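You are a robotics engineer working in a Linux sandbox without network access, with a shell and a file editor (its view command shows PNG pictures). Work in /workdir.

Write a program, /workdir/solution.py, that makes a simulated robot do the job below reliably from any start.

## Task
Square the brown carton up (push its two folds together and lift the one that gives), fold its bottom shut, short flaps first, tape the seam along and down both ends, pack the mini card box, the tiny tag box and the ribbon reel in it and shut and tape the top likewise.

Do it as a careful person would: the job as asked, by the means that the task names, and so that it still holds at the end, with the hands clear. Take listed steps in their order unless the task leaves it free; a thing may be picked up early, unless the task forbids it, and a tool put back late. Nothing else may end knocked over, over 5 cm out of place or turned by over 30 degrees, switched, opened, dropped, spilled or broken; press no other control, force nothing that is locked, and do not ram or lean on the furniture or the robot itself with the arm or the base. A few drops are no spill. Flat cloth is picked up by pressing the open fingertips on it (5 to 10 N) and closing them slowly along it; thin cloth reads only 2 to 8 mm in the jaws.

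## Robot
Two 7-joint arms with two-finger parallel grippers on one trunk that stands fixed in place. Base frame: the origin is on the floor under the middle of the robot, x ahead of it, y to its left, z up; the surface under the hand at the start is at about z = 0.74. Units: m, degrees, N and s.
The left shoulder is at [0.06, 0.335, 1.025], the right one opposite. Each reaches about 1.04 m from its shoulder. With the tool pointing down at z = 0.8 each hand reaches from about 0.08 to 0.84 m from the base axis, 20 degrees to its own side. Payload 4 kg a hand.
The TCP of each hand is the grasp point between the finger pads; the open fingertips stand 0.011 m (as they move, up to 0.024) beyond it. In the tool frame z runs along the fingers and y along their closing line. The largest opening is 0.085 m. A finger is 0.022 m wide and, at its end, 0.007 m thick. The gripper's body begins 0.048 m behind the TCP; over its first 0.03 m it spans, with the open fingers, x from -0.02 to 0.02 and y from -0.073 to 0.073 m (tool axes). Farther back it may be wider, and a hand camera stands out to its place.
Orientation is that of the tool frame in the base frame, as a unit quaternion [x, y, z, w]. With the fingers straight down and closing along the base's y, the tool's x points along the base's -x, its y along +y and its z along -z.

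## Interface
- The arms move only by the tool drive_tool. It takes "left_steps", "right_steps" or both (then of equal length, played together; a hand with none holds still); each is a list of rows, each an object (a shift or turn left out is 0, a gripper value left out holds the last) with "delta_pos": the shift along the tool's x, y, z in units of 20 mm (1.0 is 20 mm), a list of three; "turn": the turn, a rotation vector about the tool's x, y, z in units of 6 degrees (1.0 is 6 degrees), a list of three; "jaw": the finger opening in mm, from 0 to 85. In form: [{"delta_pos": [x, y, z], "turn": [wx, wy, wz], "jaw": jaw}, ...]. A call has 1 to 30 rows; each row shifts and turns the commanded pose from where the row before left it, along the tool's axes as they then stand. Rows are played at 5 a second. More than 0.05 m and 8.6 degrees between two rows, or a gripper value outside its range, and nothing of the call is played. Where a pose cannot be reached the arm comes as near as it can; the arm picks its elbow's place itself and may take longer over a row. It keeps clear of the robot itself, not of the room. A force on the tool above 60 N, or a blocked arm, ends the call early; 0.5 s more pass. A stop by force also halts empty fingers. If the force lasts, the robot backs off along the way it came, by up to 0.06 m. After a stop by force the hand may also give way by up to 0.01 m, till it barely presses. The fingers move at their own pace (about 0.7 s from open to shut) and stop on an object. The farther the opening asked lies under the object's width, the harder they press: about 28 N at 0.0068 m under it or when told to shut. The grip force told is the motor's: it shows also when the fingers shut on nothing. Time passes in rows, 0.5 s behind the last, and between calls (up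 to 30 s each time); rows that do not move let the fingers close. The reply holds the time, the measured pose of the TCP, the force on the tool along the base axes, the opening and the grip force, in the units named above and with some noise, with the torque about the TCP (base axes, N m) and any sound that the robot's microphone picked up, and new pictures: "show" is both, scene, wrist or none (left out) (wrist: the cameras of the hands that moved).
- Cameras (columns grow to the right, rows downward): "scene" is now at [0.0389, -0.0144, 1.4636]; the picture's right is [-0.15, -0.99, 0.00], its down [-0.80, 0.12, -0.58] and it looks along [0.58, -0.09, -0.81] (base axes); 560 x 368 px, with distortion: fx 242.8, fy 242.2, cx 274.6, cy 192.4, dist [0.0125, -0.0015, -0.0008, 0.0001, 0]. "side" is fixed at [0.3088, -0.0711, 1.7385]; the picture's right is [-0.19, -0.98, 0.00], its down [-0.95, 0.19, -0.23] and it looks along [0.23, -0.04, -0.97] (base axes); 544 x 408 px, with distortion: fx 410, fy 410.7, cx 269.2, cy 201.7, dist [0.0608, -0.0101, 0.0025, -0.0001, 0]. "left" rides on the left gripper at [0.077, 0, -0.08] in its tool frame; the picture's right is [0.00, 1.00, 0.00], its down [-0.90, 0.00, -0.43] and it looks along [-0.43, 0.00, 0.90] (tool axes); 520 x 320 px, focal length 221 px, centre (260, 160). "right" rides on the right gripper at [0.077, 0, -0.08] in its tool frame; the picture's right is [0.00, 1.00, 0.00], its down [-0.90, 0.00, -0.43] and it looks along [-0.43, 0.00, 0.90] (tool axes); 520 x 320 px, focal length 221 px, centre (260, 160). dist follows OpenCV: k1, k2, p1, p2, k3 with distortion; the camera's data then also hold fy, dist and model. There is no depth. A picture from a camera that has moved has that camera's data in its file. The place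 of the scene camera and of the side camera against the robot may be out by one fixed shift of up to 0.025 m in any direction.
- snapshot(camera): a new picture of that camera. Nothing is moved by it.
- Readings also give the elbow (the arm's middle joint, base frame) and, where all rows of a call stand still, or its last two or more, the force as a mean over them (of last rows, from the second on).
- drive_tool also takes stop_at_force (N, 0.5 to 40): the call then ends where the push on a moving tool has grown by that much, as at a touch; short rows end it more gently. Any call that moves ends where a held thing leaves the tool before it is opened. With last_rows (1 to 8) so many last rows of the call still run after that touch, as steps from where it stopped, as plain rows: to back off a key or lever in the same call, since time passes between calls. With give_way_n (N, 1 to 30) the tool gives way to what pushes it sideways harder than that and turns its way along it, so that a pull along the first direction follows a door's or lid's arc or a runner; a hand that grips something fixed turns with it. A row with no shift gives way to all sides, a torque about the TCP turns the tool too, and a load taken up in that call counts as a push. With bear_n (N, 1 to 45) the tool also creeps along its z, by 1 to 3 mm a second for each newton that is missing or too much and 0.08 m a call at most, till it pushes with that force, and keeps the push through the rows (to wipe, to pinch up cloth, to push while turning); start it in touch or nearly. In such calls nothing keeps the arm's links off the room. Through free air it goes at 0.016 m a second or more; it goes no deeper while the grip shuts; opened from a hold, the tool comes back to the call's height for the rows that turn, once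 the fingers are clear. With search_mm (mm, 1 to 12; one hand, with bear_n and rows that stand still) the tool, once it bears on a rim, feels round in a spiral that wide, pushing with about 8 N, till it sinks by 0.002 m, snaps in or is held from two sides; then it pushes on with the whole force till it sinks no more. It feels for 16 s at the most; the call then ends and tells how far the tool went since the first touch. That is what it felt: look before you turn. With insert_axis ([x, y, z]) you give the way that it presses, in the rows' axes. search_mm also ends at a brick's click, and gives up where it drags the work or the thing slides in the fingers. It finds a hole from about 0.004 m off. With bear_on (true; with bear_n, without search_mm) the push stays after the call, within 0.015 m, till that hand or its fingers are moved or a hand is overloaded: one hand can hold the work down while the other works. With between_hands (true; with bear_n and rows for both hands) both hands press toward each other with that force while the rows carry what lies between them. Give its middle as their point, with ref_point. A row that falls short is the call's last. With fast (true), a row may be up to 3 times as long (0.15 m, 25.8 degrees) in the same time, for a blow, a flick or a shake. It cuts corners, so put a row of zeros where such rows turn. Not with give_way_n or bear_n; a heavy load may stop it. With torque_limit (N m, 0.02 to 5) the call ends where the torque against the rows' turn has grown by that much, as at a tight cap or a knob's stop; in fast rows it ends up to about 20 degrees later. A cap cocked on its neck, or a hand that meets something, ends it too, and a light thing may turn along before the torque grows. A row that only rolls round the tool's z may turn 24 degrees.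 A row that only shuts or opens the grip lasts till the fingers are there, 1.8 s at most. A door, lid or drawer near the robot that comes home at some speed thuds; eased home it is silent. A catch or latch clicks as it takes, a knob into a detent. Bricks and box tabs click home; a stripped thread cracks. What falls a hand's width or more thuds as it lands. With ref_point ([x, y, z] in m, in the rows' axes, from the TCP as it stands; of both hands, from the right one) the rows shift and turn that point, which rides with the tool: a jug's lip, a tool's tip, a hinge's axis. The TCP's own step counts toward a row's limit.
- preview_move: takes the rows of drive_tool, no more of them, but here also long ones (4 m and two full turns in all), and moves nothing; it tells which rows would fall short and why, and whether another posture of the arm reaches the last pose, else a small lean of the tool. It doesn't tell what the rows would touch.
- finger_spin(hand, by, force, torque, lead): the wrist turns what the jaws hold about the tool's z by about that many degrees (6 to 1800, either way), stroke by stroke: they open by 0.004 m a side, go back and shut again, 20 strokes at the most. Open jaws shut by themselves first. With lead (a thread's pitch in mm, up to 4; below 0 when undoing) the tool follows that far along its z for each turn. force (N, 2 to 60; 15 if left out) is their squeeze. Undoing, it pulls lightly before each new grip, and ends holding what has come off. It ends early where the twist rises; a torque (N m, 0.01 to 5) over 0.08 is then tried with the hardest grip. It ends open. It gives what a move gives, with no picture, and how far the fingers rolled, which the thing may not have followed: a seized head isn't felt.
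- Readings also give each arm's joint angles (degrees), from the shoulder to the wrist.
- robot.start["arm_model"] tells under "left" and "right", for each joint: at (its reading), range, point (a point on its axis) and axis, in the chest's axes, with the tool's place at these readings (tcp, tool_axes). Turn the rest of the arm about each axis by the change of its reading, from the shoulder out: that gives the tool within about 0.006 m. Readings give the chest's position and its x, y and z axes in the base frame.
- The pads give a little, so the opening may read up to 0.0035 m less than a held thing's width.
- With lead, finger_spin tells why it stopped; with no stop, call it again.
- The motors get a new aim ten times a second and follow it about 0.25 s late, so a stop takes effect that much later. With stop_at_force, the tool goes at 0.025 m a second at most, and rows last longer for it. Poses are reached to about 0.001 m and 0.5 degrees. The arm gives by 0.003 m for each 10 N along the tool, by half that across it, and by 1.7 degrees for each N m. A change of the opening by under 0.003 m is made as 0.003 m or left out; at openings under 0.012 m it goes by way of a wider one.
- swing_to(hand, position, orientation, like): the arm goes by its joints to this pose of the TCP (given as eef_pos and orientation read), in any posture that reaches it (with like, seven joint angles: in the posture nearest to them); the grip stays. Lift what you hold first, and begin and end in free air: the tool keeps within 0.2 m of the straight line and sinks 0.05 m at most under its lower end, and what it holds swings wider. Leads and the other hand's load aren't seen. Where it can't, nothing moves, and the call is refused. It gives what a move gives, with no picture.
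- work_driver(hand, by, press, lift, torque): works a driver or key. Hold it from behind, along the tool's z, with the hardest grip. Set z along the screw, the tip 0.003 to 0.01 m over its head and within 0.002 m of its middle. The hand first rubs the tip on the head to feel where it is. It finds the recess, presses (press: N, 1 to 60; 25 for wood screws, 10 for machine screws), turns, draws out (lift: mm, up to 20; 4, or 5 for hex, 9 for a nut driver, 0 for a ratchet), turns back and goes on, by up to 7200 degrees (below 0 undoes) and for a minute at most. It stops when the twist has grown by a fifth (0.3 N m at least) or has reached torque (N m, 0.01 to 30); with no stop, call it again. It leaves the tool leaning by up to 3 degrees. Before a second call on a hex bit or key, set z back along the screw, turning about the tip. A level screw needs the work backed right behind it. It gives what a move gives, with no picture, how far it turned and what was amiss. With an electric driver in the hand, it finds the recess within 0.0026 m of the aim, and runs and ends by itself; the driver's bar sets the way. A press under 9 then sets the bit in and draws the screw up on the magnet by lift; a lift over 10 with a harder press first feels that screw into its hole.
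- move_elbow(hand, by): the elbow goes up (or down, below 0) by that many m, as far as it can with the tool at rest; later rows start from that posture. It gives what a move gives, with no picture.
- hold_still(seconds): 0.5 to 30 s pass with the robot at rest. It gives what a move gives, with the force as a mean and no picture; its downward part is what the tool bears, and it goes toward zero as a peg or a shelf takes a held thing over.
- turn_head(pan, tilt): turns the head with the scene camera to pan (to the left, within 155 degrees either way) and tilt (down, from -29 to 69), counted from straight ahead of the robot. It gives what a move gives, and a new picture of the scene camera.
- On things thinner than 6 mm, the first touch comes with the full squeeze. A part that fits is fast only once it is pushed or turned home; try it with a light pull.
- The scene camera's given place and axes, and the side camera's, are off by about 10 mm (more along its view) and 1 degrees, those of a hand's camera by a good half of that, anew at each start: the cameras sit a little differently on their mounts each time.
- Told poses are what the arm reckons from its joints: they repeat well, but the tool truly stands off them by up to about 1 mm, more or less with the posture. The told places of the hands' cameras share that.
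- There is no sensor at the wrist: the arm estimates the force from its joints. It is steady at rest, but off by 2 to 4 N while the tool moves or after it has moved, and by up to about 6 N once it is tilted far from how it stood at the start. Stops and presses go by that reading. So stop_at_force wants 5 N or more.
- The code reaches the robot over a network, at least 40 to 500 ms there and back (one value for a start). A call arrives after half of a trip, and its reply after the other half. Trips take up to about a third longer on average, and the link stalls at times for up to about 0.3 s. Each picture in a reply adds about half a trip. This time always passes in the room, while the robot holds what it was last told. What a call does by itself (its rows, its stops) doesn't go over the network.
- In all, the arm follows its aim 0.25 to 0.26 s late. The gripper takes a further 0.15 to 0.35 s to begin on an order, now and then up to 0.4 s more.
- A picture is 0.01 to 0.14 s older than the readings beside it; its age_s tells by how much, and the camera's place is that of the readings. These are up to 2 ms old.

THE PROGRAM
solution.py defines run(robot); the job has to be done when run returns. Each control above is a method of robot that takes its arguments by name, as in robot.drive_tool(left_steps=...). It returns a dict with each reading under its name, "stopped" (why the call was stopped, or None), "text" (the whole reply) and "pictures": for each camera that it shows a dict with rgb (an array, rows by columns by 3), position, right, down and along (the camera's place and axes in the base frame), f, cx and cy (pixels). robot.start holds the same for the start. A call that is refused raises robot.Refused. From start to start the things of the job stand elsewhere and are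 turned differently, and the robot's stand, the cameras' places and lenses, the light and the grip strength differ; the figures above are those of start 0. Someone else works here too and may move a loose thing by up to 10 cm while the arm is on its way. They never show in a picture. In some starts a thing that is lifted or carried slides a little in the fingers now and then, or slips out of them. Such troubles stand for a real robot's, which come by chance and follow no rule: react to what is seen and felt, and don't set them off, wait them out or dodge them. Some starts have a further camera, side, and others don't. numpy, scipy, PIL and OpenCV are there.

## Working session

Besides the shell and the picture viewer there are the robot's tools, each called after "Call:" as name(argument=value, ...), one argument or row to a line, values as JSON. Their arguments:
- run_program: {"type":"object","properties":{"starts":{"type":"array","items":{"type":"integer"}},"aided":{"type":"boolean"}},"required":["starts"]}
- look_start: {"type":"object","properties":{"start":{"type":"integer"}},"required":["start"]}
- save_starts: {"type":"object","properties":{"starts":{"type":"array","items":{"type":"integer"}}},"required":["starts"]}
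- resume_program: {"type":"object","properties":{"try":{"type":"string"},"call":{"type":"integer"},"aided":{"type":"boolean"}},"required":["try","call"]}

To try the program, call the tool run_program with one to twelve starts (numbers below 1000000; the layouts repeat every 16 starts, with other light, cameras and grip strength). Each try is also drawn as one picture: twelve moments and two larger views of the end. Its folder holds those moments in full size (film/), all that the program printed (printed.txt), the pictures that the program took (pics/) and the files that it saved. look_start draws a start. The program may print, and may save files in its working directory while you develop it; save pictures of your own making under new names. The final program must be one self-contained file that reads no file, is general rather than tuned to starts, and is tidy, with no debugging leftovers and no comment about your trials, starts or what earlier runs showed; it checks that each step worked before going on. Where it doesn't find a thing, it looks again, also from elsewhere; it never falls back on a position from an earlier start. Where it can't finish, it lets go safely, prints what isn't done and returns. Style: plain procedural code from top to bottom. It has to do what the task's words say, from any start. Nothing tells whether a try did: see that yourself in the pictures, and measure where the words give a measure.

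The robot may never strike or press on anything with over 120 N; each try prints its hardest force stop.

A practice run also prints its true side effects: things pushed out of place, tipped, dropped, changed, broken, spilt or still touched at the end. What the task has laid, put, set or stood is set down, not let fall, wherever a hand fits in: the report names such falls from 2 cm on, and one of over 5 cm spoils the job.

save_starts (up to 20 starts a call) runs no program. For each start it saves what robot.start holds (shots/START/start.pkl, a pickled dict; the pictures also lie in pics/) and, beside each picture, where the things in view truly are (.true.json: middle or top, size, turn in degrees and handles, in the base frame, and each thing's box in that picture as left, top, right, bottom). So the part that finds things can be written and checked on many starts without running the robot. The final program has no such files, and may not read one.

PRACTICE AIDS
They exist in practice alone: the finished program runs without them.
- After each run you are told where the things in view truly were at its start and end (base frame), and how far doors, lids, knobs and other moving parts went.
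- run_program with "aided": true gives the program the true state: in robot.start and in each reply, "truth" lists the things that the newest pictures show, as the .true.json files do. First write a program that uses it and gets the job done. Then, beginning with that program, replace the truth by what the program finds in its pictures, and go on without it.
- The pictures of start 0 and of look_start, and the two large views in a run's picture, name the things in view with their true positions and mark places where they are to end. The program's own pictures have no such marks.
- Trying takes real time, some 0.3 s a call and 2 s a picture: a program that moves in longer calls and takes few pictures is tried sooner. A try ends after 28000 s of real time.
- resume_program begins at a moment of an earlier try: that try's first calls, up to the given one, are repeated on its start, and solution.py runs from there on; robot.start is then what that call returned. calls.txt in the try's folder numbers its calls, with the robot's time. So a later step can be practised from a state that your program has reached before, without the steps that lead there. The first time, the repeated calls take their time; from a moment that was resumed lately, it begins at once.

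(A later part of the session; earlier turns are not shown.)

```bash
cd /workdir; sed -n 420,830p p3_job.py
```

```text
def laying_places(box):
    """Places near its own at which the gun can be laid down: for each of some yaws, the roomiest."""
    home, (place, travel) = state["gun home"], state["place"]

    def cost(gun):
        discs = footprint(gun)
        crowding = sum(lack(off_carton(carton, discs), 0.08) for carton in (box, {"centre": place, "yaw": travel}))
        crowding += sum(lack(table_room(vec(x, y, 0)), radius) for x, y, radius in discs)
        return crowding + lack(gun["centre"][0], 0.5) / 3 + 0.1 * np.linalg.norm(gun["centre"] - home["centre"])

    shifts = [vec(x, y, 0) * 0.02 for x in range(-4, 7) for y in range(-4, 5)]
    return sorted((min(({**home, "centre": home["centre"] + shift, "yaw": yaw} for shift in shifts), key=cost)
                   for yaw in (-10, 15, 40)), key=cost)


def relay_gun(gun, box):
    """Lifts a fallen gun by the end of its handle till it hangs, and lays it down again hub up.

    Pinched across its width, it turns in the fingers; pinched across its thickness, the hand goes down with it.
    """
    position, axes = thing_pose(gun)
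    on_edge = abs(axes[2, 2]) < abs(axes[2, 1])
    pinch = 2 if on_edge else 1
    end = position + axes @ GUN_END
    end[2] = max(end[2], TABLE + 0.03)
    length, width = 0.295, 1000 * (HANDLE_THICKNESS if on_edge else HANDLE_WIDTH)

    def hand(line, nose, lean):
        """The fingers closing along a line and pointing down, or by the lean toward the nose."""
        side = unit(np.cross(UP, line))
        fingers = np.cross(side, line) * cos(lean) + side * np.sign(side @ nose) * sin(lean)
        return np.column_stack([np.cross(line, fingers), line, fingers])

    def lowering(goal, sign, height):
        """The poses in which the nose is on the table and the handle's end sinks from a height."""
        ahead = heading(goal["yaw"])
        nose = at_height(goal["centre"], TABLE) + 0.15 * ahead + GUN_END[1] * np.cross(UP, ahead)
        return [(nose + height * (UP * sin(angle) - ahead * cos(angle)) + 0.036 * cos(angle) * UP,
                 about(np.cross(ahead, UP), 90 - angle if on_edge else angle / 5)
                 @ hand(sign * yawed(goal["yaw"]) @ pitched(90)[:, pinch], ahead, 0))
                for angle in np.linspace(90, 18 if on_edge else 0, 10)]

    def way(goal, sign, lean):
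        grasp = (end, hand(sign * axes[:, pinch], axes[:, 0], lean), width + 24)
        hanging = at_height(end, TABLE + length + 0.05), hand(unit(at_height(grasp[1][:, 1], 0)), axes[:, 0], 0)
        lowered = lowering(goal, sign, length)
        over = shifted(lowered[0], 0.05 * UP)
        swung_back = over[0], about(heading(goal["yaw"] + 90), 0 if on_edge else 36) @ over[1]
        return [shifted(grasp, 0.06 * UP), grasp, hanging, swung_back, over, *lowered]

    options = list(itertools.product(laying_places(box), (1, -1), (15, -5, -25)))
    goal, sign, lean = max(options, key=lambda option: min(best_posture("right", way(*option))[0], 12))
    above, grasp, *aloft = way(goal, sign, lean)
    reach("right", [above, grasp, *aloft])
    grip("right", GUN, grasp, width, 3)
    try:
        move("right", *aloft[:3], step=0.015, turn=5)
        move("right", shifted(aloft[2], -0.11 * UP), step=0.006, feel=6)
        lowered = lowering(goal, sign, aimed("right")[0][2] - TABLE + 0.002)
        move("right", *lowered, step=0.01, turn=4)
    finally:
        let_go("right", 85 if on_edge else 50)
    off = shifted(lowered[-1], -0.03 * on_edge * UP)
    move("right", off, shifted(off, -0.07 * off[1][:, 2]), step=0.008, loosely=True)
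    state["things"][GUN] = goal


def handy_gun(box):
    """Finds the gun, and lays it down anew where it can't be taken as it lies."""
    gun = find_thing(GUN)
    state.setdefault("gun home", gun)
    if not handy(gun, box):
        relay_gun(gun, box)
        gun = find_thing(GUN)
    return gun


def take_gun(gun):
    """Takes the gun by its handle and lets it sink to a slant in the fingers, where they hold it best against twist."""
    way = gun_way(gun)
    reach("right", way)
    look_again(gun, "right")
    grip("right", GUN, way[1], 1000 * HANDLE_WIDTH, 3)
    move("right", *gun_rising(gun), step=0.008)
    set_jaws("right", 0)
    wait(0.5)
    move("right", *gun_leaving(gun), step=0.03, turn=6)


def put_gun_back():
    """Lays the gun down where it was taken from; the place is kept in mind till the gun is seen to lie there."""
    home = state["gun home"]
    rising, grasp = gun_rising(home), gun_grasp(home)
    move("right", *gun_leaving(home)[::-1], shifted(rising[-1], 0.04 * UP), step=0.03, turn=6)
    move("right", *rising[::-1], shifted(grasp, 0.002 * UP), step=0.008)
    let_go("right", 50)
    move("right", shifted(grasp, 0.12 * UP))
    state["things"][GUN] = home
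    gun = find_thing(GUN)
    if lies_flat(gun) and same_place(gun, home, 0.03, 15):
        del state["gun home"]


def return_gun(box):
    take_gun(handy_gun(box))
    put_gun_back()
    return box


def lay_tape(box, held):
    """Rolls the tape up the far end, along the seam and down the near end, and cuts it there.

    x runs along the seam from its middle toward the robot, z up from the rim; both tell the roller's axle.
    """
    def gun_pose(x, z, tilt):
        rim, along, _ = box_frame(box)
        axes = gun_axes(box["yaw"], tilt)
        return rim + x * along + (z + 0.0025) * UP + axes @ (held["grip"] - GUN_ROLLER), axes @ held["tool"]

    def press(end, z, tilt, depth, force, stiffness):
        """Presses the roller from free air on the near (1) or far (-1) end, and returns the x that gives the force."""
        rim, along, _ = box_frame(box)
        settle("right")
        unloaded = wrench("right")
        for attempt in range(3):
            move("right", gun_pose(end * (off_wall - depth), z, tilt), step=0.004)
            felt = push_at("right", rim + end * off_wall * along + z * UP, end * along, unloaded)
            if abs(felt - force) < 0.15 * force or attempt == 2:
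                return end * (off_wall - depth)
            depth += np.clip(0.7 * (force - felt) / stiffness, -0.003, 0.004)

    def hold(z):
        rim, along, _ = box_frame(box)
        back = heading(box["yaw"] - 35)
        return touching(rim + 0.07 * along + (CARD + z) * UP, UP, hand_axes(-back, back, 24), 56)

    def pin(z, aside):
        rim, along, across = box_frame(box)
        return touching(rim - 0.062 * along - aside * across + (CARD + z) * UP, UP, hand_axes(-along, -across, 45))

    wall = LENGTH / 2 + CARD
    off_wall, top = wall + ROLLER_RADIUS, ROLLER_RADIUS - 0.005
    across, rest = box_frame(box)[2], gun_rest(state["gun home"])
    beside = shifted(hold(0.06), -0.15 * across)
    approach(box, {"left": [hold(0.09), hold(0), beside, pin(0.05, 0.1), pin(0, 0)]})
    move("left", hold(0.05), hold(-0.011), step=0.008)
    box = glance({**box, "flaps": (90, 90, 90, 90)}, "left")

    above = at_height(rest[0], rim_height(box) + 0.225), rest[1]
    move("right", above, gun_pose(-0.11, 0.06, -18), gun_pose(-0.124, 0.03, -12), step=0.025)
    for force in (5.8, 6.8, 7.8):
        held = gun_in_hand() or held
        move("right", gun_pose(-0.122, -0.058, 2), step=0.025)
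        far = press(-1, -0.058, 2, 0.003 * force + 0.0006, force, 300)
        move("right", gun_pose(far, -0.012, -5), step=0.004, turn=3)
        if heard("rip"):
            break
        move("right", gun_pose(-0.124, -0.012, -5), gun_pose(-0.124, 0.03, -12), step=0.012)
    else:
        raise Trouble("the tape doesn't stick on the far end")
    move("right", gun_pose(far, -0.005, -6), gun_pose(far, 0.015, -9), gun_pose(0.008 - wall, top, -10), step=0.004, turn=3)
    move("right", gun_pose(0, top, 0), step=0.008)

    move("left", hold(0.03), beside, pin(0.05, 0.1), pin(0.015, 0.053), step=0.03, turn=6)
    move("left", pin(-0.012, 0.053), step=0.006)
    move("right", gun_pose(0, top, 0), gun_pose(wall - 0.002, top, 0), step=0.008)
    move("left", pin(0.01, 0.053), pin(0.01, 0), pin(-0.014, 0), step=0.008)

    move("right", gun_pose(wall + 0.004, 0.012, 0), gun_pose(wall + 0.012, 0.014, -20), gun_pose(wall + 0.016, 0.012, -57),
         step=0.008, turn=5)
    held = gun_in_hand() or held
    move("right", gun_pose(off_wall + 0.007, -0.004, -57), step=0.006)
    near = press(1, -0.004, -57, 0.011, 6.5, 580)
    move("right", gun_pose(near, -0.06, -57), step=0.004)
    for tilt in (-48, -40, -33):
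        blade = gun_axes(box["yaw"], tilt) @ (GUN_ROLLER - GUN_BLADE) @ heading(box["yaw"])
        move("right", gun_pose(near + 0.002 + max(0, blade - ROLLER_RADIUS), -0.06, tilt), step=0.006, turn=3)
        if heard("snap"):
            break
    move("right", gun_pose(0.145, -0.06, max(tilt, -40)), step=0.006)
    move("right", shifted(gun_pose(0.145, -0.04, -33), 0.12 * across), rest, step=0.025, turn=6)
    move("left", pin(0.03, 0), pin(0.10, 0.10))
    return box


def tape_seam(box):
    gun = handy_gun(box)
    if not in_place(box):
        box = find_box(put_in_place(box))
    take_gun(gun)
    held = gun_in_hand()
    if not held or abs(held["slant"] - GUN_SLANT) > 14 or abs(held["grip"][0] - GUN_GRIP[0] + 0.007) > 0.018:
        raise Trouble("the gun has shifted in the fingers")
    box = state["box"] = lay_tape(box, held)
    put_gun_back()
    return box


# ---------------------------------------------------------------- packing

def grasp_height(name):
    return max(ITEMS[name][2] - 0.002, 0.027)


def flared(box):
    """Discs that cover the open carton and its long flaps."""
    return np.array(discs_on(box, itertools.product((-0.07, 0, 0.07), (-0.07, 0.07), (0.03,))))


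def grasp_for(item, box):
    """The best grasp of a thing across its width, or None where the arm can't take it as it lies."""
    name = item["name"]

    def grasp(azimuth):
        axes = hand_axes(heading(azimuth), -heading(azimuth), GRASP_LEAN)
        return at_height(item["centre"], TABLE + grasp_height(name)) - 0.004 * heading(azimuth), axes, 1000 * ITEMS[name][1] + 24

    def worth(azimuth):
        pose = grasp(azimuth)
        for_fingers = clearance(pose[0], azimuth, 0.012, pose[2] / 2000 + 0.008, loose_things(but=name))
        for_hand = clearance(pose[0], azimuth, 0.08, 0.065, flared(box))
        comfort = best_posture("left", [shifted(pose, 0.06 * UP), pose])[0]
        return min(comfort, 24) - 100 * (comfort < 2) - 2000 * (lack(for_fingers, 0.005) + lack(for_hand, 0.005))

    turns = range(0, 360, 45) if name == REEL else (0, 180)
    best, azimuth = max((worth(item["yaw"] + turn), item["yaw"] + turn) for turn in turns)
    return grasp(azimuth) if best > -50 else None


def shove(item, box):
    """With the sides of the fingertips, tips a thing that stands on edge over, or slides it to where it can be taken."""
    centre, size, axes = item["centre"], vec(*ITEMS[item["name"]]), thing_pose(item)[1]
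    outward = at_height(centre - shoulder("left"), 0)
    if lies_flat(item):
        directions, height, distance = [heading(angle) for angle in range(0, 360, 20)], 0.008, 0.09
    else:
        directions, height, distance = [unit(at_height(axes[:, 2], 0)) * sign for sign in (1, -1)], abs(axes[2]) @ size - 0.014, 0.035

    def pose(direction, moved, lift):
        behind = abs(direction @ axes) @ size / 2 + 0.011
        tip = at_height(centre, TABLE + height + lift) + (moved - behind) * direction
        return touching(tip, UP, hand_axes(direction * np.sign(direction @ outward), -unit(outward), 28), 22)

    def cost(direction):
        start, end = pose(direction, -0.012, 0)[0], centre + (distance + 0.01) * direction
        span = np.linalg.norm((end - shoulder("left"))[:2])
        return (3 * lack(clearance(start, 0, 0, 0, flared(box)), 0.03) + lack(clearance(end, 0, 0, 0, flared(box)), 0.1)
                + 3 * lack(table_room(end), 0.05) + lack(span, 0.42) + lack(0.6, span)
                + lack(clearance(start, 0, 0, 0, loose_things(but=item["name"])), 0.03))

    direction = min(directions, key=cost)
    reach("left", [pose(direction, -0.012, 0.06), pose(direction, -0.012, 0), pose(direction, distance, 0)])
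    move("left", pose(direction, -0.012, 0), step=0.008, feel=10)
    move("left", pose(direction, distance, 0), pose(direction, distance - 0.01, 0.01), pose(direction, distance - 0.02, 0.07),
         step=0.008)
    item["centre"] = centre + distance * direction


def pick_up(name, box):
    for _ in range(4):
        item = find_thing(name)
        grasp = state["taken"] = lies_flat(item) and grasp_for(item, box)
        if grasp:
            break
        shove(item, box)
    else:
        raise Trouble(f"the {name} can't be taken where it lies")
    reach("left", [shifted(grasp, 0.05 * UP), grasp])
    look_again(item, "left")
    grip("left", name, grasp, 1000 * ITEMS[name][1], 5)
    move("left", shifted(grasp[:2], 0.05 * UP), step=0.015)


def set_back():
    """Sets the thing in the left hand down where it was taken from."""
    grasp = state["taken"]
    reach("left", [shifted(grasp[:2], 0.06 * UP), grasp[:2]])
    move("left", grasp[:2], step=0.008, feel=8)
    let_go("left", grasp[2])
    move("left", shifted(grasp, 0.06 * UP))


def make_room(box):
    """Opens the fingers between the two boxes, which slides them to the ends of the carton."""
    rim, _, across = box_frame(box)

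    def pose(z, opening):
        return at_height(rim + 0.005 * across, TABLE + 0.046 + z), hand_axes(across, -across, GRASP_LEAN), opening

    approach(box, {"left": [pose(0.19, 15), pose(0, 15)]})
    move("left", pose(0.05, 15), step=0.02)
    if not move("left", pose(0, 15), step=0.008, feel=8):
        move("left", *[pose(0, opening) for opening in (30, 45, 55, 63)])
        set_jaws("left", 40)
    move("left", pose(0.19, 40), step=0.025)


def pack(box, name, end):
    """Picks a thing up and sets it down in the carton: at its near end (1), its far end (-1) or the middle (0)."""
    width = ITEMS[name][1]

    def inside(z, x=1.0):
        rim, along, across = box_frame(box)
        tilt = 25 * abs(end)
        axes = about(across, -end * 25) @ hand_axes(across, -across, GRASP_LEAN)
        floor = TABLE + 2 * CARD + grasp_height(name) * cos(tilt) + width / 2 * sin(tilt)
        return at_height(rim + end * x * (0.0705 - width / 2) * along + 0.005 * across, floor + z), axes

    if end == 0:
        make_room(box)
    pick_up(name, box)
    reach("left", [inside(0.185, 0.7), inside(0)], height=inside(0.185)[0][2])
    box = glance(box, "left")
    move("left", inside(0.14, 0.7))
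    move("left", inside(0.06, 0.7), inside(0.03), inside(0.002), step=0.008, feel=8)
    low = aimed("left")
    if low[0][2] > inside(0.036)[0][2]:
        move("left", inside(0.2, 0.7), step=0.02)
        raise Trouble(f"the {name} met something on its way into the carton")
    let_go("left", 1000 * width + (14 if end else 8))
    move("left", shifted(low, -0.035 * low[1][:, 2]), step=0.008)
    move("left", inside(0.08, 0.6), inside(0.2, 0.6), step=0.02)
    return box


# ---------------------------------------------------------------- the job

def withdraw():
    """Takes both hands up and off the work, and puts back what they hold."""
    for hand in ("right", "left"):
        position, axes = state["aim"][hand] = measured(hand)
        back = position - 0.03 * axes[:, 2] * (hand not in state["loads"])
        if position[2] < SWING_HEIGHT - 0.05:
            move(hand, (back, axes), (at_height(back, min(back[2] + 0.2, SWING_HEIGHT)), axes), step=0.015, loosely=True)
    if "right" in state["loads"]:
        put_gun_back()
    if "left" in state["loads"]:
        set_back()


def persist(step, done, *details):
    """Does a step till a look at the carton shows that it is done; after any trouble the hands first withdraw."""
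    troubled = False
    for _ in range(ATTEMPTS):
        try:
            if troubled:
                withdraw()
                find_box(state["box"])
                troubled = False
            if done(state["box"]) or done(find_box(step(state["box"], *details))):
                return
            raise Trouble("the look after it shows it undone")
        except Trouble as trouble:
            print(f"{step.__name__}: {trouble}")
            troubled = True
    raise Trouble(f"{step.__name__} failed {ATTEMPTS} times")


def square_carton():
    survey()
    persist(square, lambda box: box["angle"] > 80)
    persist(stand_up, lambda box: box["stand"] == "inverted")


def shut_and_tape():
    persist(put_in_place, in_place)
    persist(fold_flaps, lambda box: min(box["flaps"][2:]) >= 45)
    persist(tape_seam, lambda box: box["taped"])
    persist(return_gun, lambda box: "gun home" not in state)


def pack_things():
    persist(turn_over, lambda box: box["stand"] == "upright")
    persist(spread_long_flaps, lambda box: max(box["flaps"][2:]) < -12)
    for name, end in zip(ITEMS, (-1, 1, 0)):
        persist(pack, lambda box: name in state["lifted"] and name in box["contents"], name, end)
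        del state["things"][name]


def run(robot):
    state.clear()
    state.update(robot=robot, readings=dict(robot.start), sounds="", loads={}, things={}, lifted=set())
    load_arms(robot.start)
    state["aim"] = {hand: measured(hand) for hand in HANDS}
    to_do = {"square the carton up": square_carton, "shut and tape its bottom": shut_and_tape,
             "pack the three things": pack_things, "shut and tape its top": shut_and_tape}
    try:
        for name, job in list(to_do.items()):
            job()
            del to_do[name]
    except Trouble as trouble:
        print(f"Given up: {trouble}. Not done: {', '.join(to_do)}.")
    for _ in range(ATTEMPTS):
        try:
            withdraw()
            for hand in HANDS:
                park(hand)
            return
        except Trouble as trouble:
            print(f"Clearing the hands: {trouble}")
```

```bash
cd /workdir; cat p2a.py
```

```text
# ---------------------------------------------------------------- pictures

def snapshot(camera):
    return state["robot"].snapshot(camera=camera)["pictures"][camera]


def look(*cameras):
    return [prepared(camera, snapshot(camera)) for camera in cameras]


def prepared(camera, picture, masked=True):
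    """A view: the picture without its distortion, where the robot doesn't hide it, and its lines by direction."""
    lens = np.array([[picture["f"], 0, picture["cx"]], [0, picture.get("fy", picture["f"]), picture["cy"]], [0, 0, 1]])
    rgb = np.asarray(picture["rgb"], np.uint8)
    maps = cv2.initUndistortRectifyMap(lens, vec(*picture.get("dist", (0,) * 5)), None, lens, rgb.shape[1::-1], cv2.CV_32F)
    view = {"camera": camera, "rgb": cv2.remap(rgb, *maps, cv2.INTER_CUBIC, borderMode=cv2.BORDER_REPLICATE),
            "lens": lens, "position": vec(*picture["position"]),
            "axes": Rotation.from_matrix(np.array([picture[name] for name in ("right", "down", "along")]).T).as_matrix()}
    hidden = np.pad(np.zeros(rgb.shape[:2], np.uint8)[2:-2, 2:-2], 2, constant_values=1)
    position, axes = camera_pose(view)
    for centre, radius in robot_balls() if masked else ():
        if (centre - position) @ axes[:, 2] > radius + 0.01:
            rim = centre + radius * np.array([axes @ heading(angle) for angle in range(0, 360, 30)])
            cv2.fillConvexPoly(hidden, project(view, rim).clip(-2000, 2000).round().astype(np.int32), 1)
    view["open"] = cv2.dilate(hidden, np.ones((3, 3))) == 0
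    view["lines"], view["crests"] = (maps * view["open"] for maps in line_maps(view["rgb"]))
    return view


def robot_balls():
    """Balls (centre, radius) that cover both arms and hands."""
    balls = []
    for hand in HANDS:
        (tcp, axes), half = measured(hand), gap(hand) / 2000
        reach_out = tip_length(gap(hand))
        rods = [((0, 0, -0.085), (0, 0, -0.15), 0.042), ((0, 0, -0.15), (0, 0, -0.31), 0.05),
                ((0.085, 0, -0.11), (-0.04, 0, -0.11), 0.028)]
        for side in (-1, 1):
            pad, knuckle = side * (half + 0.006), side * (0.5 * half + 0.034)
            rods += [((0, pad, reach_out - 0.008), (0, pad, reach_out - 0.04), 0.013),
                     ((0, pad, reach_out - 0.045), (0, knuckle, -0.06), 0.018), ((0, knuckle, -0.06), (0, 0, -0.09), 0.022)]
        rods = [(tcp + axes @ a, tcp + axes @ b, radius) for a, b, radius in rods]
        joints = forward(hand, reading(hand, "joint angles"))[2]
        rods += [(joints[1], joints[3], 0.06), (joints[3], joints[5], 0.056)]
        for a, b, radius in rods:
            balls += [(centre, radius) for centre in np.linspace(a, b, 2 + int(2 * np.linalg.norm(b - a) / radius))]
    return balls


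def line_maps(rgb):
    """For each of DIRECTIONS normals: how clearly a step or a thin line runs through each pixel (0 to 1), and how
    much better than by chance an edge laid there meets the crest of one."""
    shades = np.log(rgb.astype(np.float32) + 12) @ np.float32([[0.33, 1.2, 0.5], [0.33, -1.2, 0.5], [0.33, 0, -1.0]])
    y, x = np.mgrid[-8:9, -8:9]
    energies, peaks = [], []
    for angle in np.arange(DIRECTIONS) * 180 / DIRECTIONS:
        across, along = (x * cos(angle) + y * sin(angle)) / 1.1, (y * cos(angle) - x * sin(angle)) / 3.0
        bell = np.exp(-(across ** 2 + along ** 2) / 2)
        bell /= bell.sum()
        ridge = bell * (across ** 2 - (bell * across ** 2).sum())
        step, line = (cv2.filter2D(shades, -1, kernel) for kernel in (bell * across, 0.75 * ridge))
        energies.append(np.sqrt((step ** 2 + line ** 2).sum(axis=2)))
        peaks.append(energies[-1] >= cv2.dilate(energies[-1], np.uint8((abs(across) < 2.1) & (abs(along) < 0.19))))
    energies = np.array(energies)
    lines = energies / (energies + 0.02 + 2 * np.median(energies))
    crests = [cv2.GaussianBlur(cv2.dilate(crest, np.ones((3, 3))), (0, 0), 1)
              for crest in lines * peaks * (energies > 0.75 * energies.max(axis=0))]
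    return lines, np.array([crest - cv2.GaussianBlur(crest, (0, 0), 8) for crest in crests])


def camera_pose(view, mounts=None):
    """Where a camera truly is: the error of its mount is a shift and a turn about the fingers' place in its view."""
    mount = {**state["mounts"], **(mounts or {})}[view["camera"]]
    pivot, axes = vec(0, 0.038, 0.098), view["axes"] @ Rotation.from_rotvec(mount[3:]).as_matrix()
    return view["position"] + view["axes"] @ (mount[:3] + pivot) - axes @ pivot, axes


def project(view, points, mounts=None):
    position, axes = camera_pose(view, mounts)
    local = (points - position) @ axes
    return local[..., :2] / np.maximum(local[..., 2:], 0.005) * view["lens"].diagonal()[:2] + view["lens"][:2, 2]


def unproject(view, pixels, z):
    """The points at a height that some pixels show."""
    position, axes = camera_pose(view)
    flat = (np.asarray(pixels) - view["lens"][:2, 2]) / view["lens"].diagonal()[:2]
    rays = flat @ axes[:, :2].T + axes[:, 2]
    return position + rays * (z - position[2]) / np.minimum(rays[..., 2:], -0.05)


def pixel_index(view, pixels):
    """Rows and columns of the nearest pixels; those outside the picture fall on its border."""
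    height, width = view["open"].shape
    return (pixels[..., 1] + 0.5).clip(0, height - 1).astype(int), (pixels[..., 0] + 0.5).clip(0, width - 1).astype(int)


# ---------------------------------------------------------------- shapes
# A shape is a list of convex prisms, each an array of its two end faces' corners.

def prism(outline, thickness):
    return np.array([outline, outline + thickness])


def block(low, high):
    outline = np.array([(low[0], low[1], 0), (high[0], low[1], 0), (high[0], high[1], 0), (low[0], high[1], 0)])
    return prism(outline + low[2] * UP, (high[2] - low[2]) * UP)


def drum(centre, radius, low, high):
    return prism(at_height(centre, low) + radius * np.array([heading(angle) for angle in range(0, 360, 15)]), (high - low) * UP)


def placed(shape, position, axes):
    return [part @ axes.T + position for part in shape]


def rim_height(box):
    return TABLE + HEIGHT + (FLAP + 0.0005 if box["stand"] == "inverted" else 0.0025)


def box_frame(box):
    """The middle of the upper rim, the way along the seam toward the robot, and the way to the robot's right."""
    return at_height(box["centre"], rim_height(box)), heading(box["yaw"]), heading(box["yaw"] + 90)


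def carton_pose(box):
    """The middle of the walls, and axes with z toward the flaps that are being worked on."""
    if box["stand"] == "lying":
        return (at_height(box["centre"], TABLE + CARD + WIDTH / 2 * sin(box["angle"])), yawed(box["yaw"]) @ about((1, 0, 0), 90))
    return at_height(box["centre"], rim_height(box) - HEIGHT / 2), yawed(box["yaw"])


def carton_shape(box):
    """The four walls, and the upper and lower flaps; these come in the order near, far, left, right."""
    long, short = vec(LENGTH, 0, 0), WIDTH * heading(box["angle"])
    lower = 90 if box["stand"] == "upright" else 0
    shape = []
    for middle, side, sunk, folded in zip((long / 2, -long / 2, -short / 2, short / 2), (short, -short, long, -long),
                                          (CARD, CARD, 0, 0), box.get("flaps", (0, 0, 0, 0))):
        outward, top = np.cross(unit(side), UP), (HEIGHT / 2 - sunk) * UP
        shape.append(prism(middle + np.array([-side / 2 - top, side / 2 - top, side / 2 + top, top - side / 2]), CARD * outward))
        half = side / 2 - SLOT * unit(side)
        for up, angle in ((UP, folded), (-UP, lower)):
            tip = FLAP * (up * cos(angle) - outward * sin(angle))
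            shape.append(prism(middle + top * up[2] + np.array([-half, half, half + tip, tip - half]),
                               CARD * (outward * cos(angle) + up * sin(angle))))
    return placed(shape, *carton_pose(box))


@functools.cache
def own_shape(name):
    """In its own axes: the gun (roll, hub, knob, handle, side plate), the reel (flanges, label), or a box and its lid."""
    if name == GUN:
        plate = [(-0.039, -0.032), (0.141, -0.053), (0.146, -0.048), (0.067, 0.022), (-0.039, 0.022)]
        return [drum(GUN_ROLL, 0.054, -0.024, 0.025), drum(GUN_ROLL, 0.037, -0.0243, 0.0253),
                drum(GUN_ROLL, 0.0136, 0.025, 0.029), block((-0.152, -0.027, -0.013), (-0.023, -0.006, 0.013)),
                prism(np.array([at_height(corner, -0.029) for corner in plate]), 0.0024 * UP)]
    x, y, z = vec(*ITEMS[name]) / 2
    if name == REEL:
        return [drum((0, 0), radius, top - 0.001, top) for radius, top in ((x, 0.001 - z), (x, z), (0.02, z + 0.0003))]
    return [block((-x, -y, low), (x, y, high)) for low, high in ((-z, z - 0.012), (z - 0.012, z))]


def thing_pose(thing):
    """The middle and the axes of a thing that rests on the table."""
    roll, pitch = thing["rest"]
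    axes = yawed(thing["yaw"]) @ pitched(pitch) @ about((1, 0, 0), roll)
    return at_height(thing["centre"], TABLE - (corners_of(own_shape(thing["name"])) @ axes[2]).min()), axes


def thing_shape(thing):
    return placed(own_shape(thing["name"]), *thing_pose(thing))


def lies_flat(thing):
    return not np.any(thing["rest"])


def faces_of(part):
    """The outward normals of a prism's sides and of its two ends, and a point of each."""
    sides = np.cross(np.roll(part[0], -1, axis=0) - part[0], part[1, 0] - part[0, 0])
    end = np.cross(part[0, 1] - part[0, 0], part[0, 2] - part[0, 1])
    normals, points = np.vstack([sides, end, end]), np.vstack([part[0], part[:, 0]])
    outward = np.sign(((points - part.mean(axis=(0, 1))) * normals).sum(axis=1))
    return normals * (outward / np.linalg.norm(normals, axis=1))[:, None], points


def in_sight(shape, points, eye):
    """Which of the points no prism hides from the eye."""
    seen = np.ones(len(points), bool)
    for part in shape:
        normals, on_face = faces_of(part)
        height = ((eye - on_face) * normals).sum(axis=1) + 0.0003
        descent = (eye - points) @ normals.T
        crossing = height / np.where(descent == 0, 1e-9, descent)
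        seen &= np.where(descent > 0, crossing, 0).max(axis=1) >= np.where(descent > 0, 1, crossing).min(axis=1).clip(max=1)
    return seen


def visible_edges(shape, view, spacing=5):
    """Points on the edges that a view shows, some pixels apart: each edge's two corners and the share between them.

    Of a sheet of card only the outline counts.
    """
    eye, ends, first = camera_pose(view)[0], [], 0
    for part in shape:
        count = part.shape[1]
        normals, on_face = faces_of(part)
        facing = ((eye - on_face) * normals).sum(axis=1) > 0
        thick = np.linalg.norm(part[1, 0] - part[0, 0]) > 1.1 * CARD
        for i in range(count):
            following = (i + 1) % count
            edges = ((i, following, count), (count + i, count + following, count + 1), (following, count + following, following))
            ends += [(first + a, first + b) for a, b, face in edges
                     if facing[i] != facing[face] or (thick and facing[i] and normals[i] @ normals[face] < 0.9)]
        first += 2 * count
    corners, ends = corners_of(shape), np.array(ends)
    lengths = np.linalg.norm(np.diff(project(view, corners)[ends], axis=1)[:, 0], axis=1).clip(max=600)
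    marks = np.arange(spacing / 2, lengths.sum(), spacing)
    edge = np.searchsorted(lengths.cumsum(), marks)
    ends, shares = ends[edge], 1 - (lengths.cumsum()[edge] - marks) / lengths[edge]
    seen = in_sight(shape, on_edges(corners, ends, shares), eye)
    return ends[seen], shares[seen]


def corners_of(shape):
    return np.vstack([part.reshape(-1, 3) for part in shape])


def on_edges(corners, ends, shares):
    return corners[..., ends[:, 0], :] * (1 - shares[:, None]) + corners[..., ends[:, 1], :] * shares[:, None]


def edge_pixels(view, corners, ends, shares, mounts=None):
    """Where points on edges lie in a picture, the edges' normals there, and the line maps that go with these."""
    pixels = project(view, on_edges(corners, ends, shares), mounts)
    run = project(view, on_edges(corners, ends, shares + 0.02), mounts) - pixels
    angle = np.arctan2(run[..., 0], -run[..., 1])
    return pixels, np.stack([np.cos(angle), np.sin(angle)], -1), np.round(angle / np.pi * DIRECTIONS).astype(int) % DIRECTIONS


# ---------------------------------------------------------------- fitting shapes to pictures

def evidence(shape, views, mounts=None):
    """The sum of line strengths along a shape's visible edges, and at how many points they were taken."""
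    total, count = 0.0, 0
    for view in views:
        pixels, _, directions = edge_pixels(view, corners_of(shape), *visible_edges(shape, view), mounts)
        index = pixel_index(view, pixels)
        total, count = total + view["crests"][(directions, *index)].sum(), count + view["open"][index].sum()
    return total, count


def search(shape_of, guess, views, reach_around, yaws, keep=3):
    """The places on a grid round a guess at which a shape's edges meet the most lines."""
    steps = np.arange(-round(reach_around / 0.004), round(reach_around / 0.004) + 1) * 0.004
    shifts = np.array([(x, y, 0) for x in steps for y in steps])
    scores = np.zeros((len(yaws), len(shifts)))
    for score, yaw in zip(scores, yaws):
        shape = shape_of({**guess, "yaw": yaw})
        for view in views:
            ends, shares = visible_edges(shape, view)
            stride = 1 + len(ends) // 130
            ends, shares = ends[::stride], shares[::stride]
            directions = edge_pixels(view, corners_of(shape), ends, shares)[2]
            pixels = project(view, on_edges(corners_of(shape), ends, shares) + shifts[:, None])
            score += stride * view["crests"][(directions, *pixel_index(view, pixels))].sum(axis=1)
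    found = []
    for _ in range(keep):
        turn, place = np.unravel_index(scores.argmax(), scores.shape)
        found.append({**guess, "centre": guess["centre"] + shifts[place], "yaw": yaws[turn]})
        scores[np.ix_(np.abs(wrapped(np.array(yaws) - yaws[turn])) < 8, np.abs(shifts - shifts[place]).max(axis=1) < 0.014)] = -9
    return found


def nearest_lines(view, pixels, normals, directions, spread):
    """How far along the normals the best line near each pixel lies, and how much it counts."""
    offsets = np.arange(-2 * spread - 1, 2 * spread + 1.1, 0.5)
    height, width = view["open"].shape
    probes = (pixels[:, None] + offsets[:, None] * normals[:, None]).clip(0, (width - 1, height - 1)).astype(np.float32)
    strength = cv2.remap(view["lines"].reshape(-1, width), probes[..., 0],
                         probes[..., 1] + np.float32(height * directions[:, None]), cv2.INTER_LINEAR)
    before, here, after = strength[:, :-2], strength[:, 1:-1], strength[:, 2:]
    peaks = here ** 2 * (here > before) * (here >= after) * np.exp(-(offsets[1:-1] / spread) ** 2 / 2)
    best = (np.arange(len(pixels)), peaks.argmax(axis=1))
    fraction = (before - after)[best] / np.minimum((before - 2 * here + after)[best], -1e-6) / 2
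    return offsets[1:-1][best[1]] + 0.5 * fraction.clip(-1, 1), peaks[best] * view["open"][pixel_index(view, pixels)]


def fit(shape_of, guess, leeway, views, spreads=(4, 3, 2, 1.5, 1.5)):
    """Draws a shape's edges onto the lines of the views, by the entries that leeway names and within about that much.

    An entry named after a camera is the error of its mount.
    """
    sizes = [np.size(guess[name]) for name in leeway]
    scales = np.hstack([np.resize(leeway[name], size) for name, size in zip(leeway, sizes)])

    def changed(change):
        parts = np.split(change * scales, np.cumsum(sizes)[:-1])
        return {**guess, **{name: guess[name] + part.reshape(np.shape(guess[name])) for name, part in zip(leeway, parts)}}

    change, nudges = np.zeros(len(scales)), 0.01 * np.eye(len(scales))
    for spread in spreads:
        thing, others = changed(change), [changed(change + nudge) for nudge in nudges]
        shape, other_corners = shape_of(thing), [corners_of(shape_of(other)) for other in others]
        matrix, pull = np.eye(len(scales)), -change
        for view in views:
            edges = visible_edges(shape, view)
            if len(edges[0]) == 0:
                continue
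            pixels, normals, directions = edge_pixels(view, corners_of(shape), *edges, thing)
            offsets, weights = nearest_lines(view, pixels, normals, directions, spread)
            slopes = np.array([((project(view, on_edges(corners, *edges), other) - pixels) * normals).sum(axis=1)
                               for corners, other in zip(other_corners, others)]) / 0.01
            matrix += (slopes * weights) @ slopes.T
            pull += 1.3 * (slopes * weights) @ offsets
        change += np.linalg.solve(matrix, pull)
    return changed(change)


def support(shape, views):
    """How well the views bear a shape out: about 0.3 where it stands, half that or less elsewhere."""
    total, count = evidence(shape, views)
    return total / (count + 30)


def best_of(shape_of, things, views):
    """The thing whose edges the views bear out best; an edge where they show none counts against it."""
    return max(things, key=lambda thing: np.dot(evidence(shape_of(thing), views), (1, -0.1)))


# ---------------------------------------------------------------- colours

def tints_at(view, points):
    """Brightness and colour ratios at an array of points; NaN where the view doesn't show them."""
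    pixels = project(view, points).clip(-9, 9999).astype(np.float32)
    rgb = cv2.remap(cv2.GaussianBlur(view["rgb"], (0, 0), 0.6), pixels, None, cv2.INTER_LINEAR)
    tints = np.log(rgb + 4.0) @ np.array([[1 / 3, 1, 0], [1 / 3, -1, 1], [1 / 3, 0, -1]])
    return np.where(view["open"][pixel_index(view, pixels)][..., None], tints, np.nan)


def wood_tint(views):
    """The tint of the table, which is the most of what is bright in front of the robot."""
    ahead = (abs(GRID[..., 0] - 0.52) < 0.18) & (abs(GRID[..., 1] + 0.25) < 0.35)
    tints = np.vstack([tints_at(view, GRID)[ahead] for view in views])
    low, high = np.nanpercentile(tints[:, 0], (55, 90))
    return np.median(tints[(tints[:, 0] >= low) & (tints[:, 0] <= high)], axis=0)


def coloured(views, colour, points, unseen=0.0):
    """For each point, the share of the views that show a colour there."""
    low, high = COLOURS[colour]
    tints = np.array([tints_at(view, points) - state["wood"][view["camera"]] for view in views])
    seen, matching = np.isfinite(tints[..., 0]).sum(axis=0), ((tints > low) & (tints < high)).all(axis=-1).sum(axis=0)
    return np.where(seen > 0, matching / seen.clip(1), unseen)


def table_top(view):
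    """The cells of the table: those behind the two straight edges at which its bright top ends."""
    def edge(shade):
        steps = np.nan_to_num(shade[3:] - shade[:-3])
        steps = np.median(steps, axis=1) + steps.mean(axis=1)
        return steps.max(), steps.argmax() + 1.5

    tops = []
    for yaw in np.arange(-15, 15.1, 1.5):
        shade = (tints_at(view, GRID @ yawed(yaw).T)[..., 0] - state["wood"][view["camera"]][0]).clip(-0.7, 0)
        near_step, near = edge(shade[:, (abs(GRID[0, :, 1] + 0.2) < 0.3)])
        left_step, left = edge(shade[int(near):int(near) + 80, ::-1].T)
        x, y, _ = np.moveaxis(GRID @ yawed(yaw) - GRID[0, -1], -1, 0) / CELL
        tops.append((near_step + left_step, (x > near) & (-y > left)))
    return max(tops, key=lambda top: top[0])[1]


def map_table(view):
    """Notes for each cell how far it lies within the table's edges and off the large white things that stand on it."""
    top, taken = np.uint8(table_top(view)), np.zeros(GRID.shape[:2], np.uint8)
    white = cv2.morphologyEx(np.uint8(coloured([view], "white", GRID)), cv2.MORPH_OPEN, np.ones((3, 3)))
    for outline in cv2.findContours(white * top, cv2.RETR_EXTERNAL, cv2.CHAIN_APPROX_SIMPLE)[0]:
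        if cv2.contourArea(outline) * CELL ** 2 > 0.004:
            cv2.fillConvexPoly(taken, cv2.convexHull(outline), 1)
    inside, outside = (cv2.distanceTransform(np.uint8(mask), cv2.DIST_L2, 5) for mask in (top > taken, top <= taken))
    state["room"] = CELL * (inside - outside)


def table_room(point):
    cell = np.round((point - GRID[0, 0])[:2] / CELL).astype(int).clip(0, np.subtract(GRID.shape[:2], 1))
    return state["room"][tuple(cell)]
```

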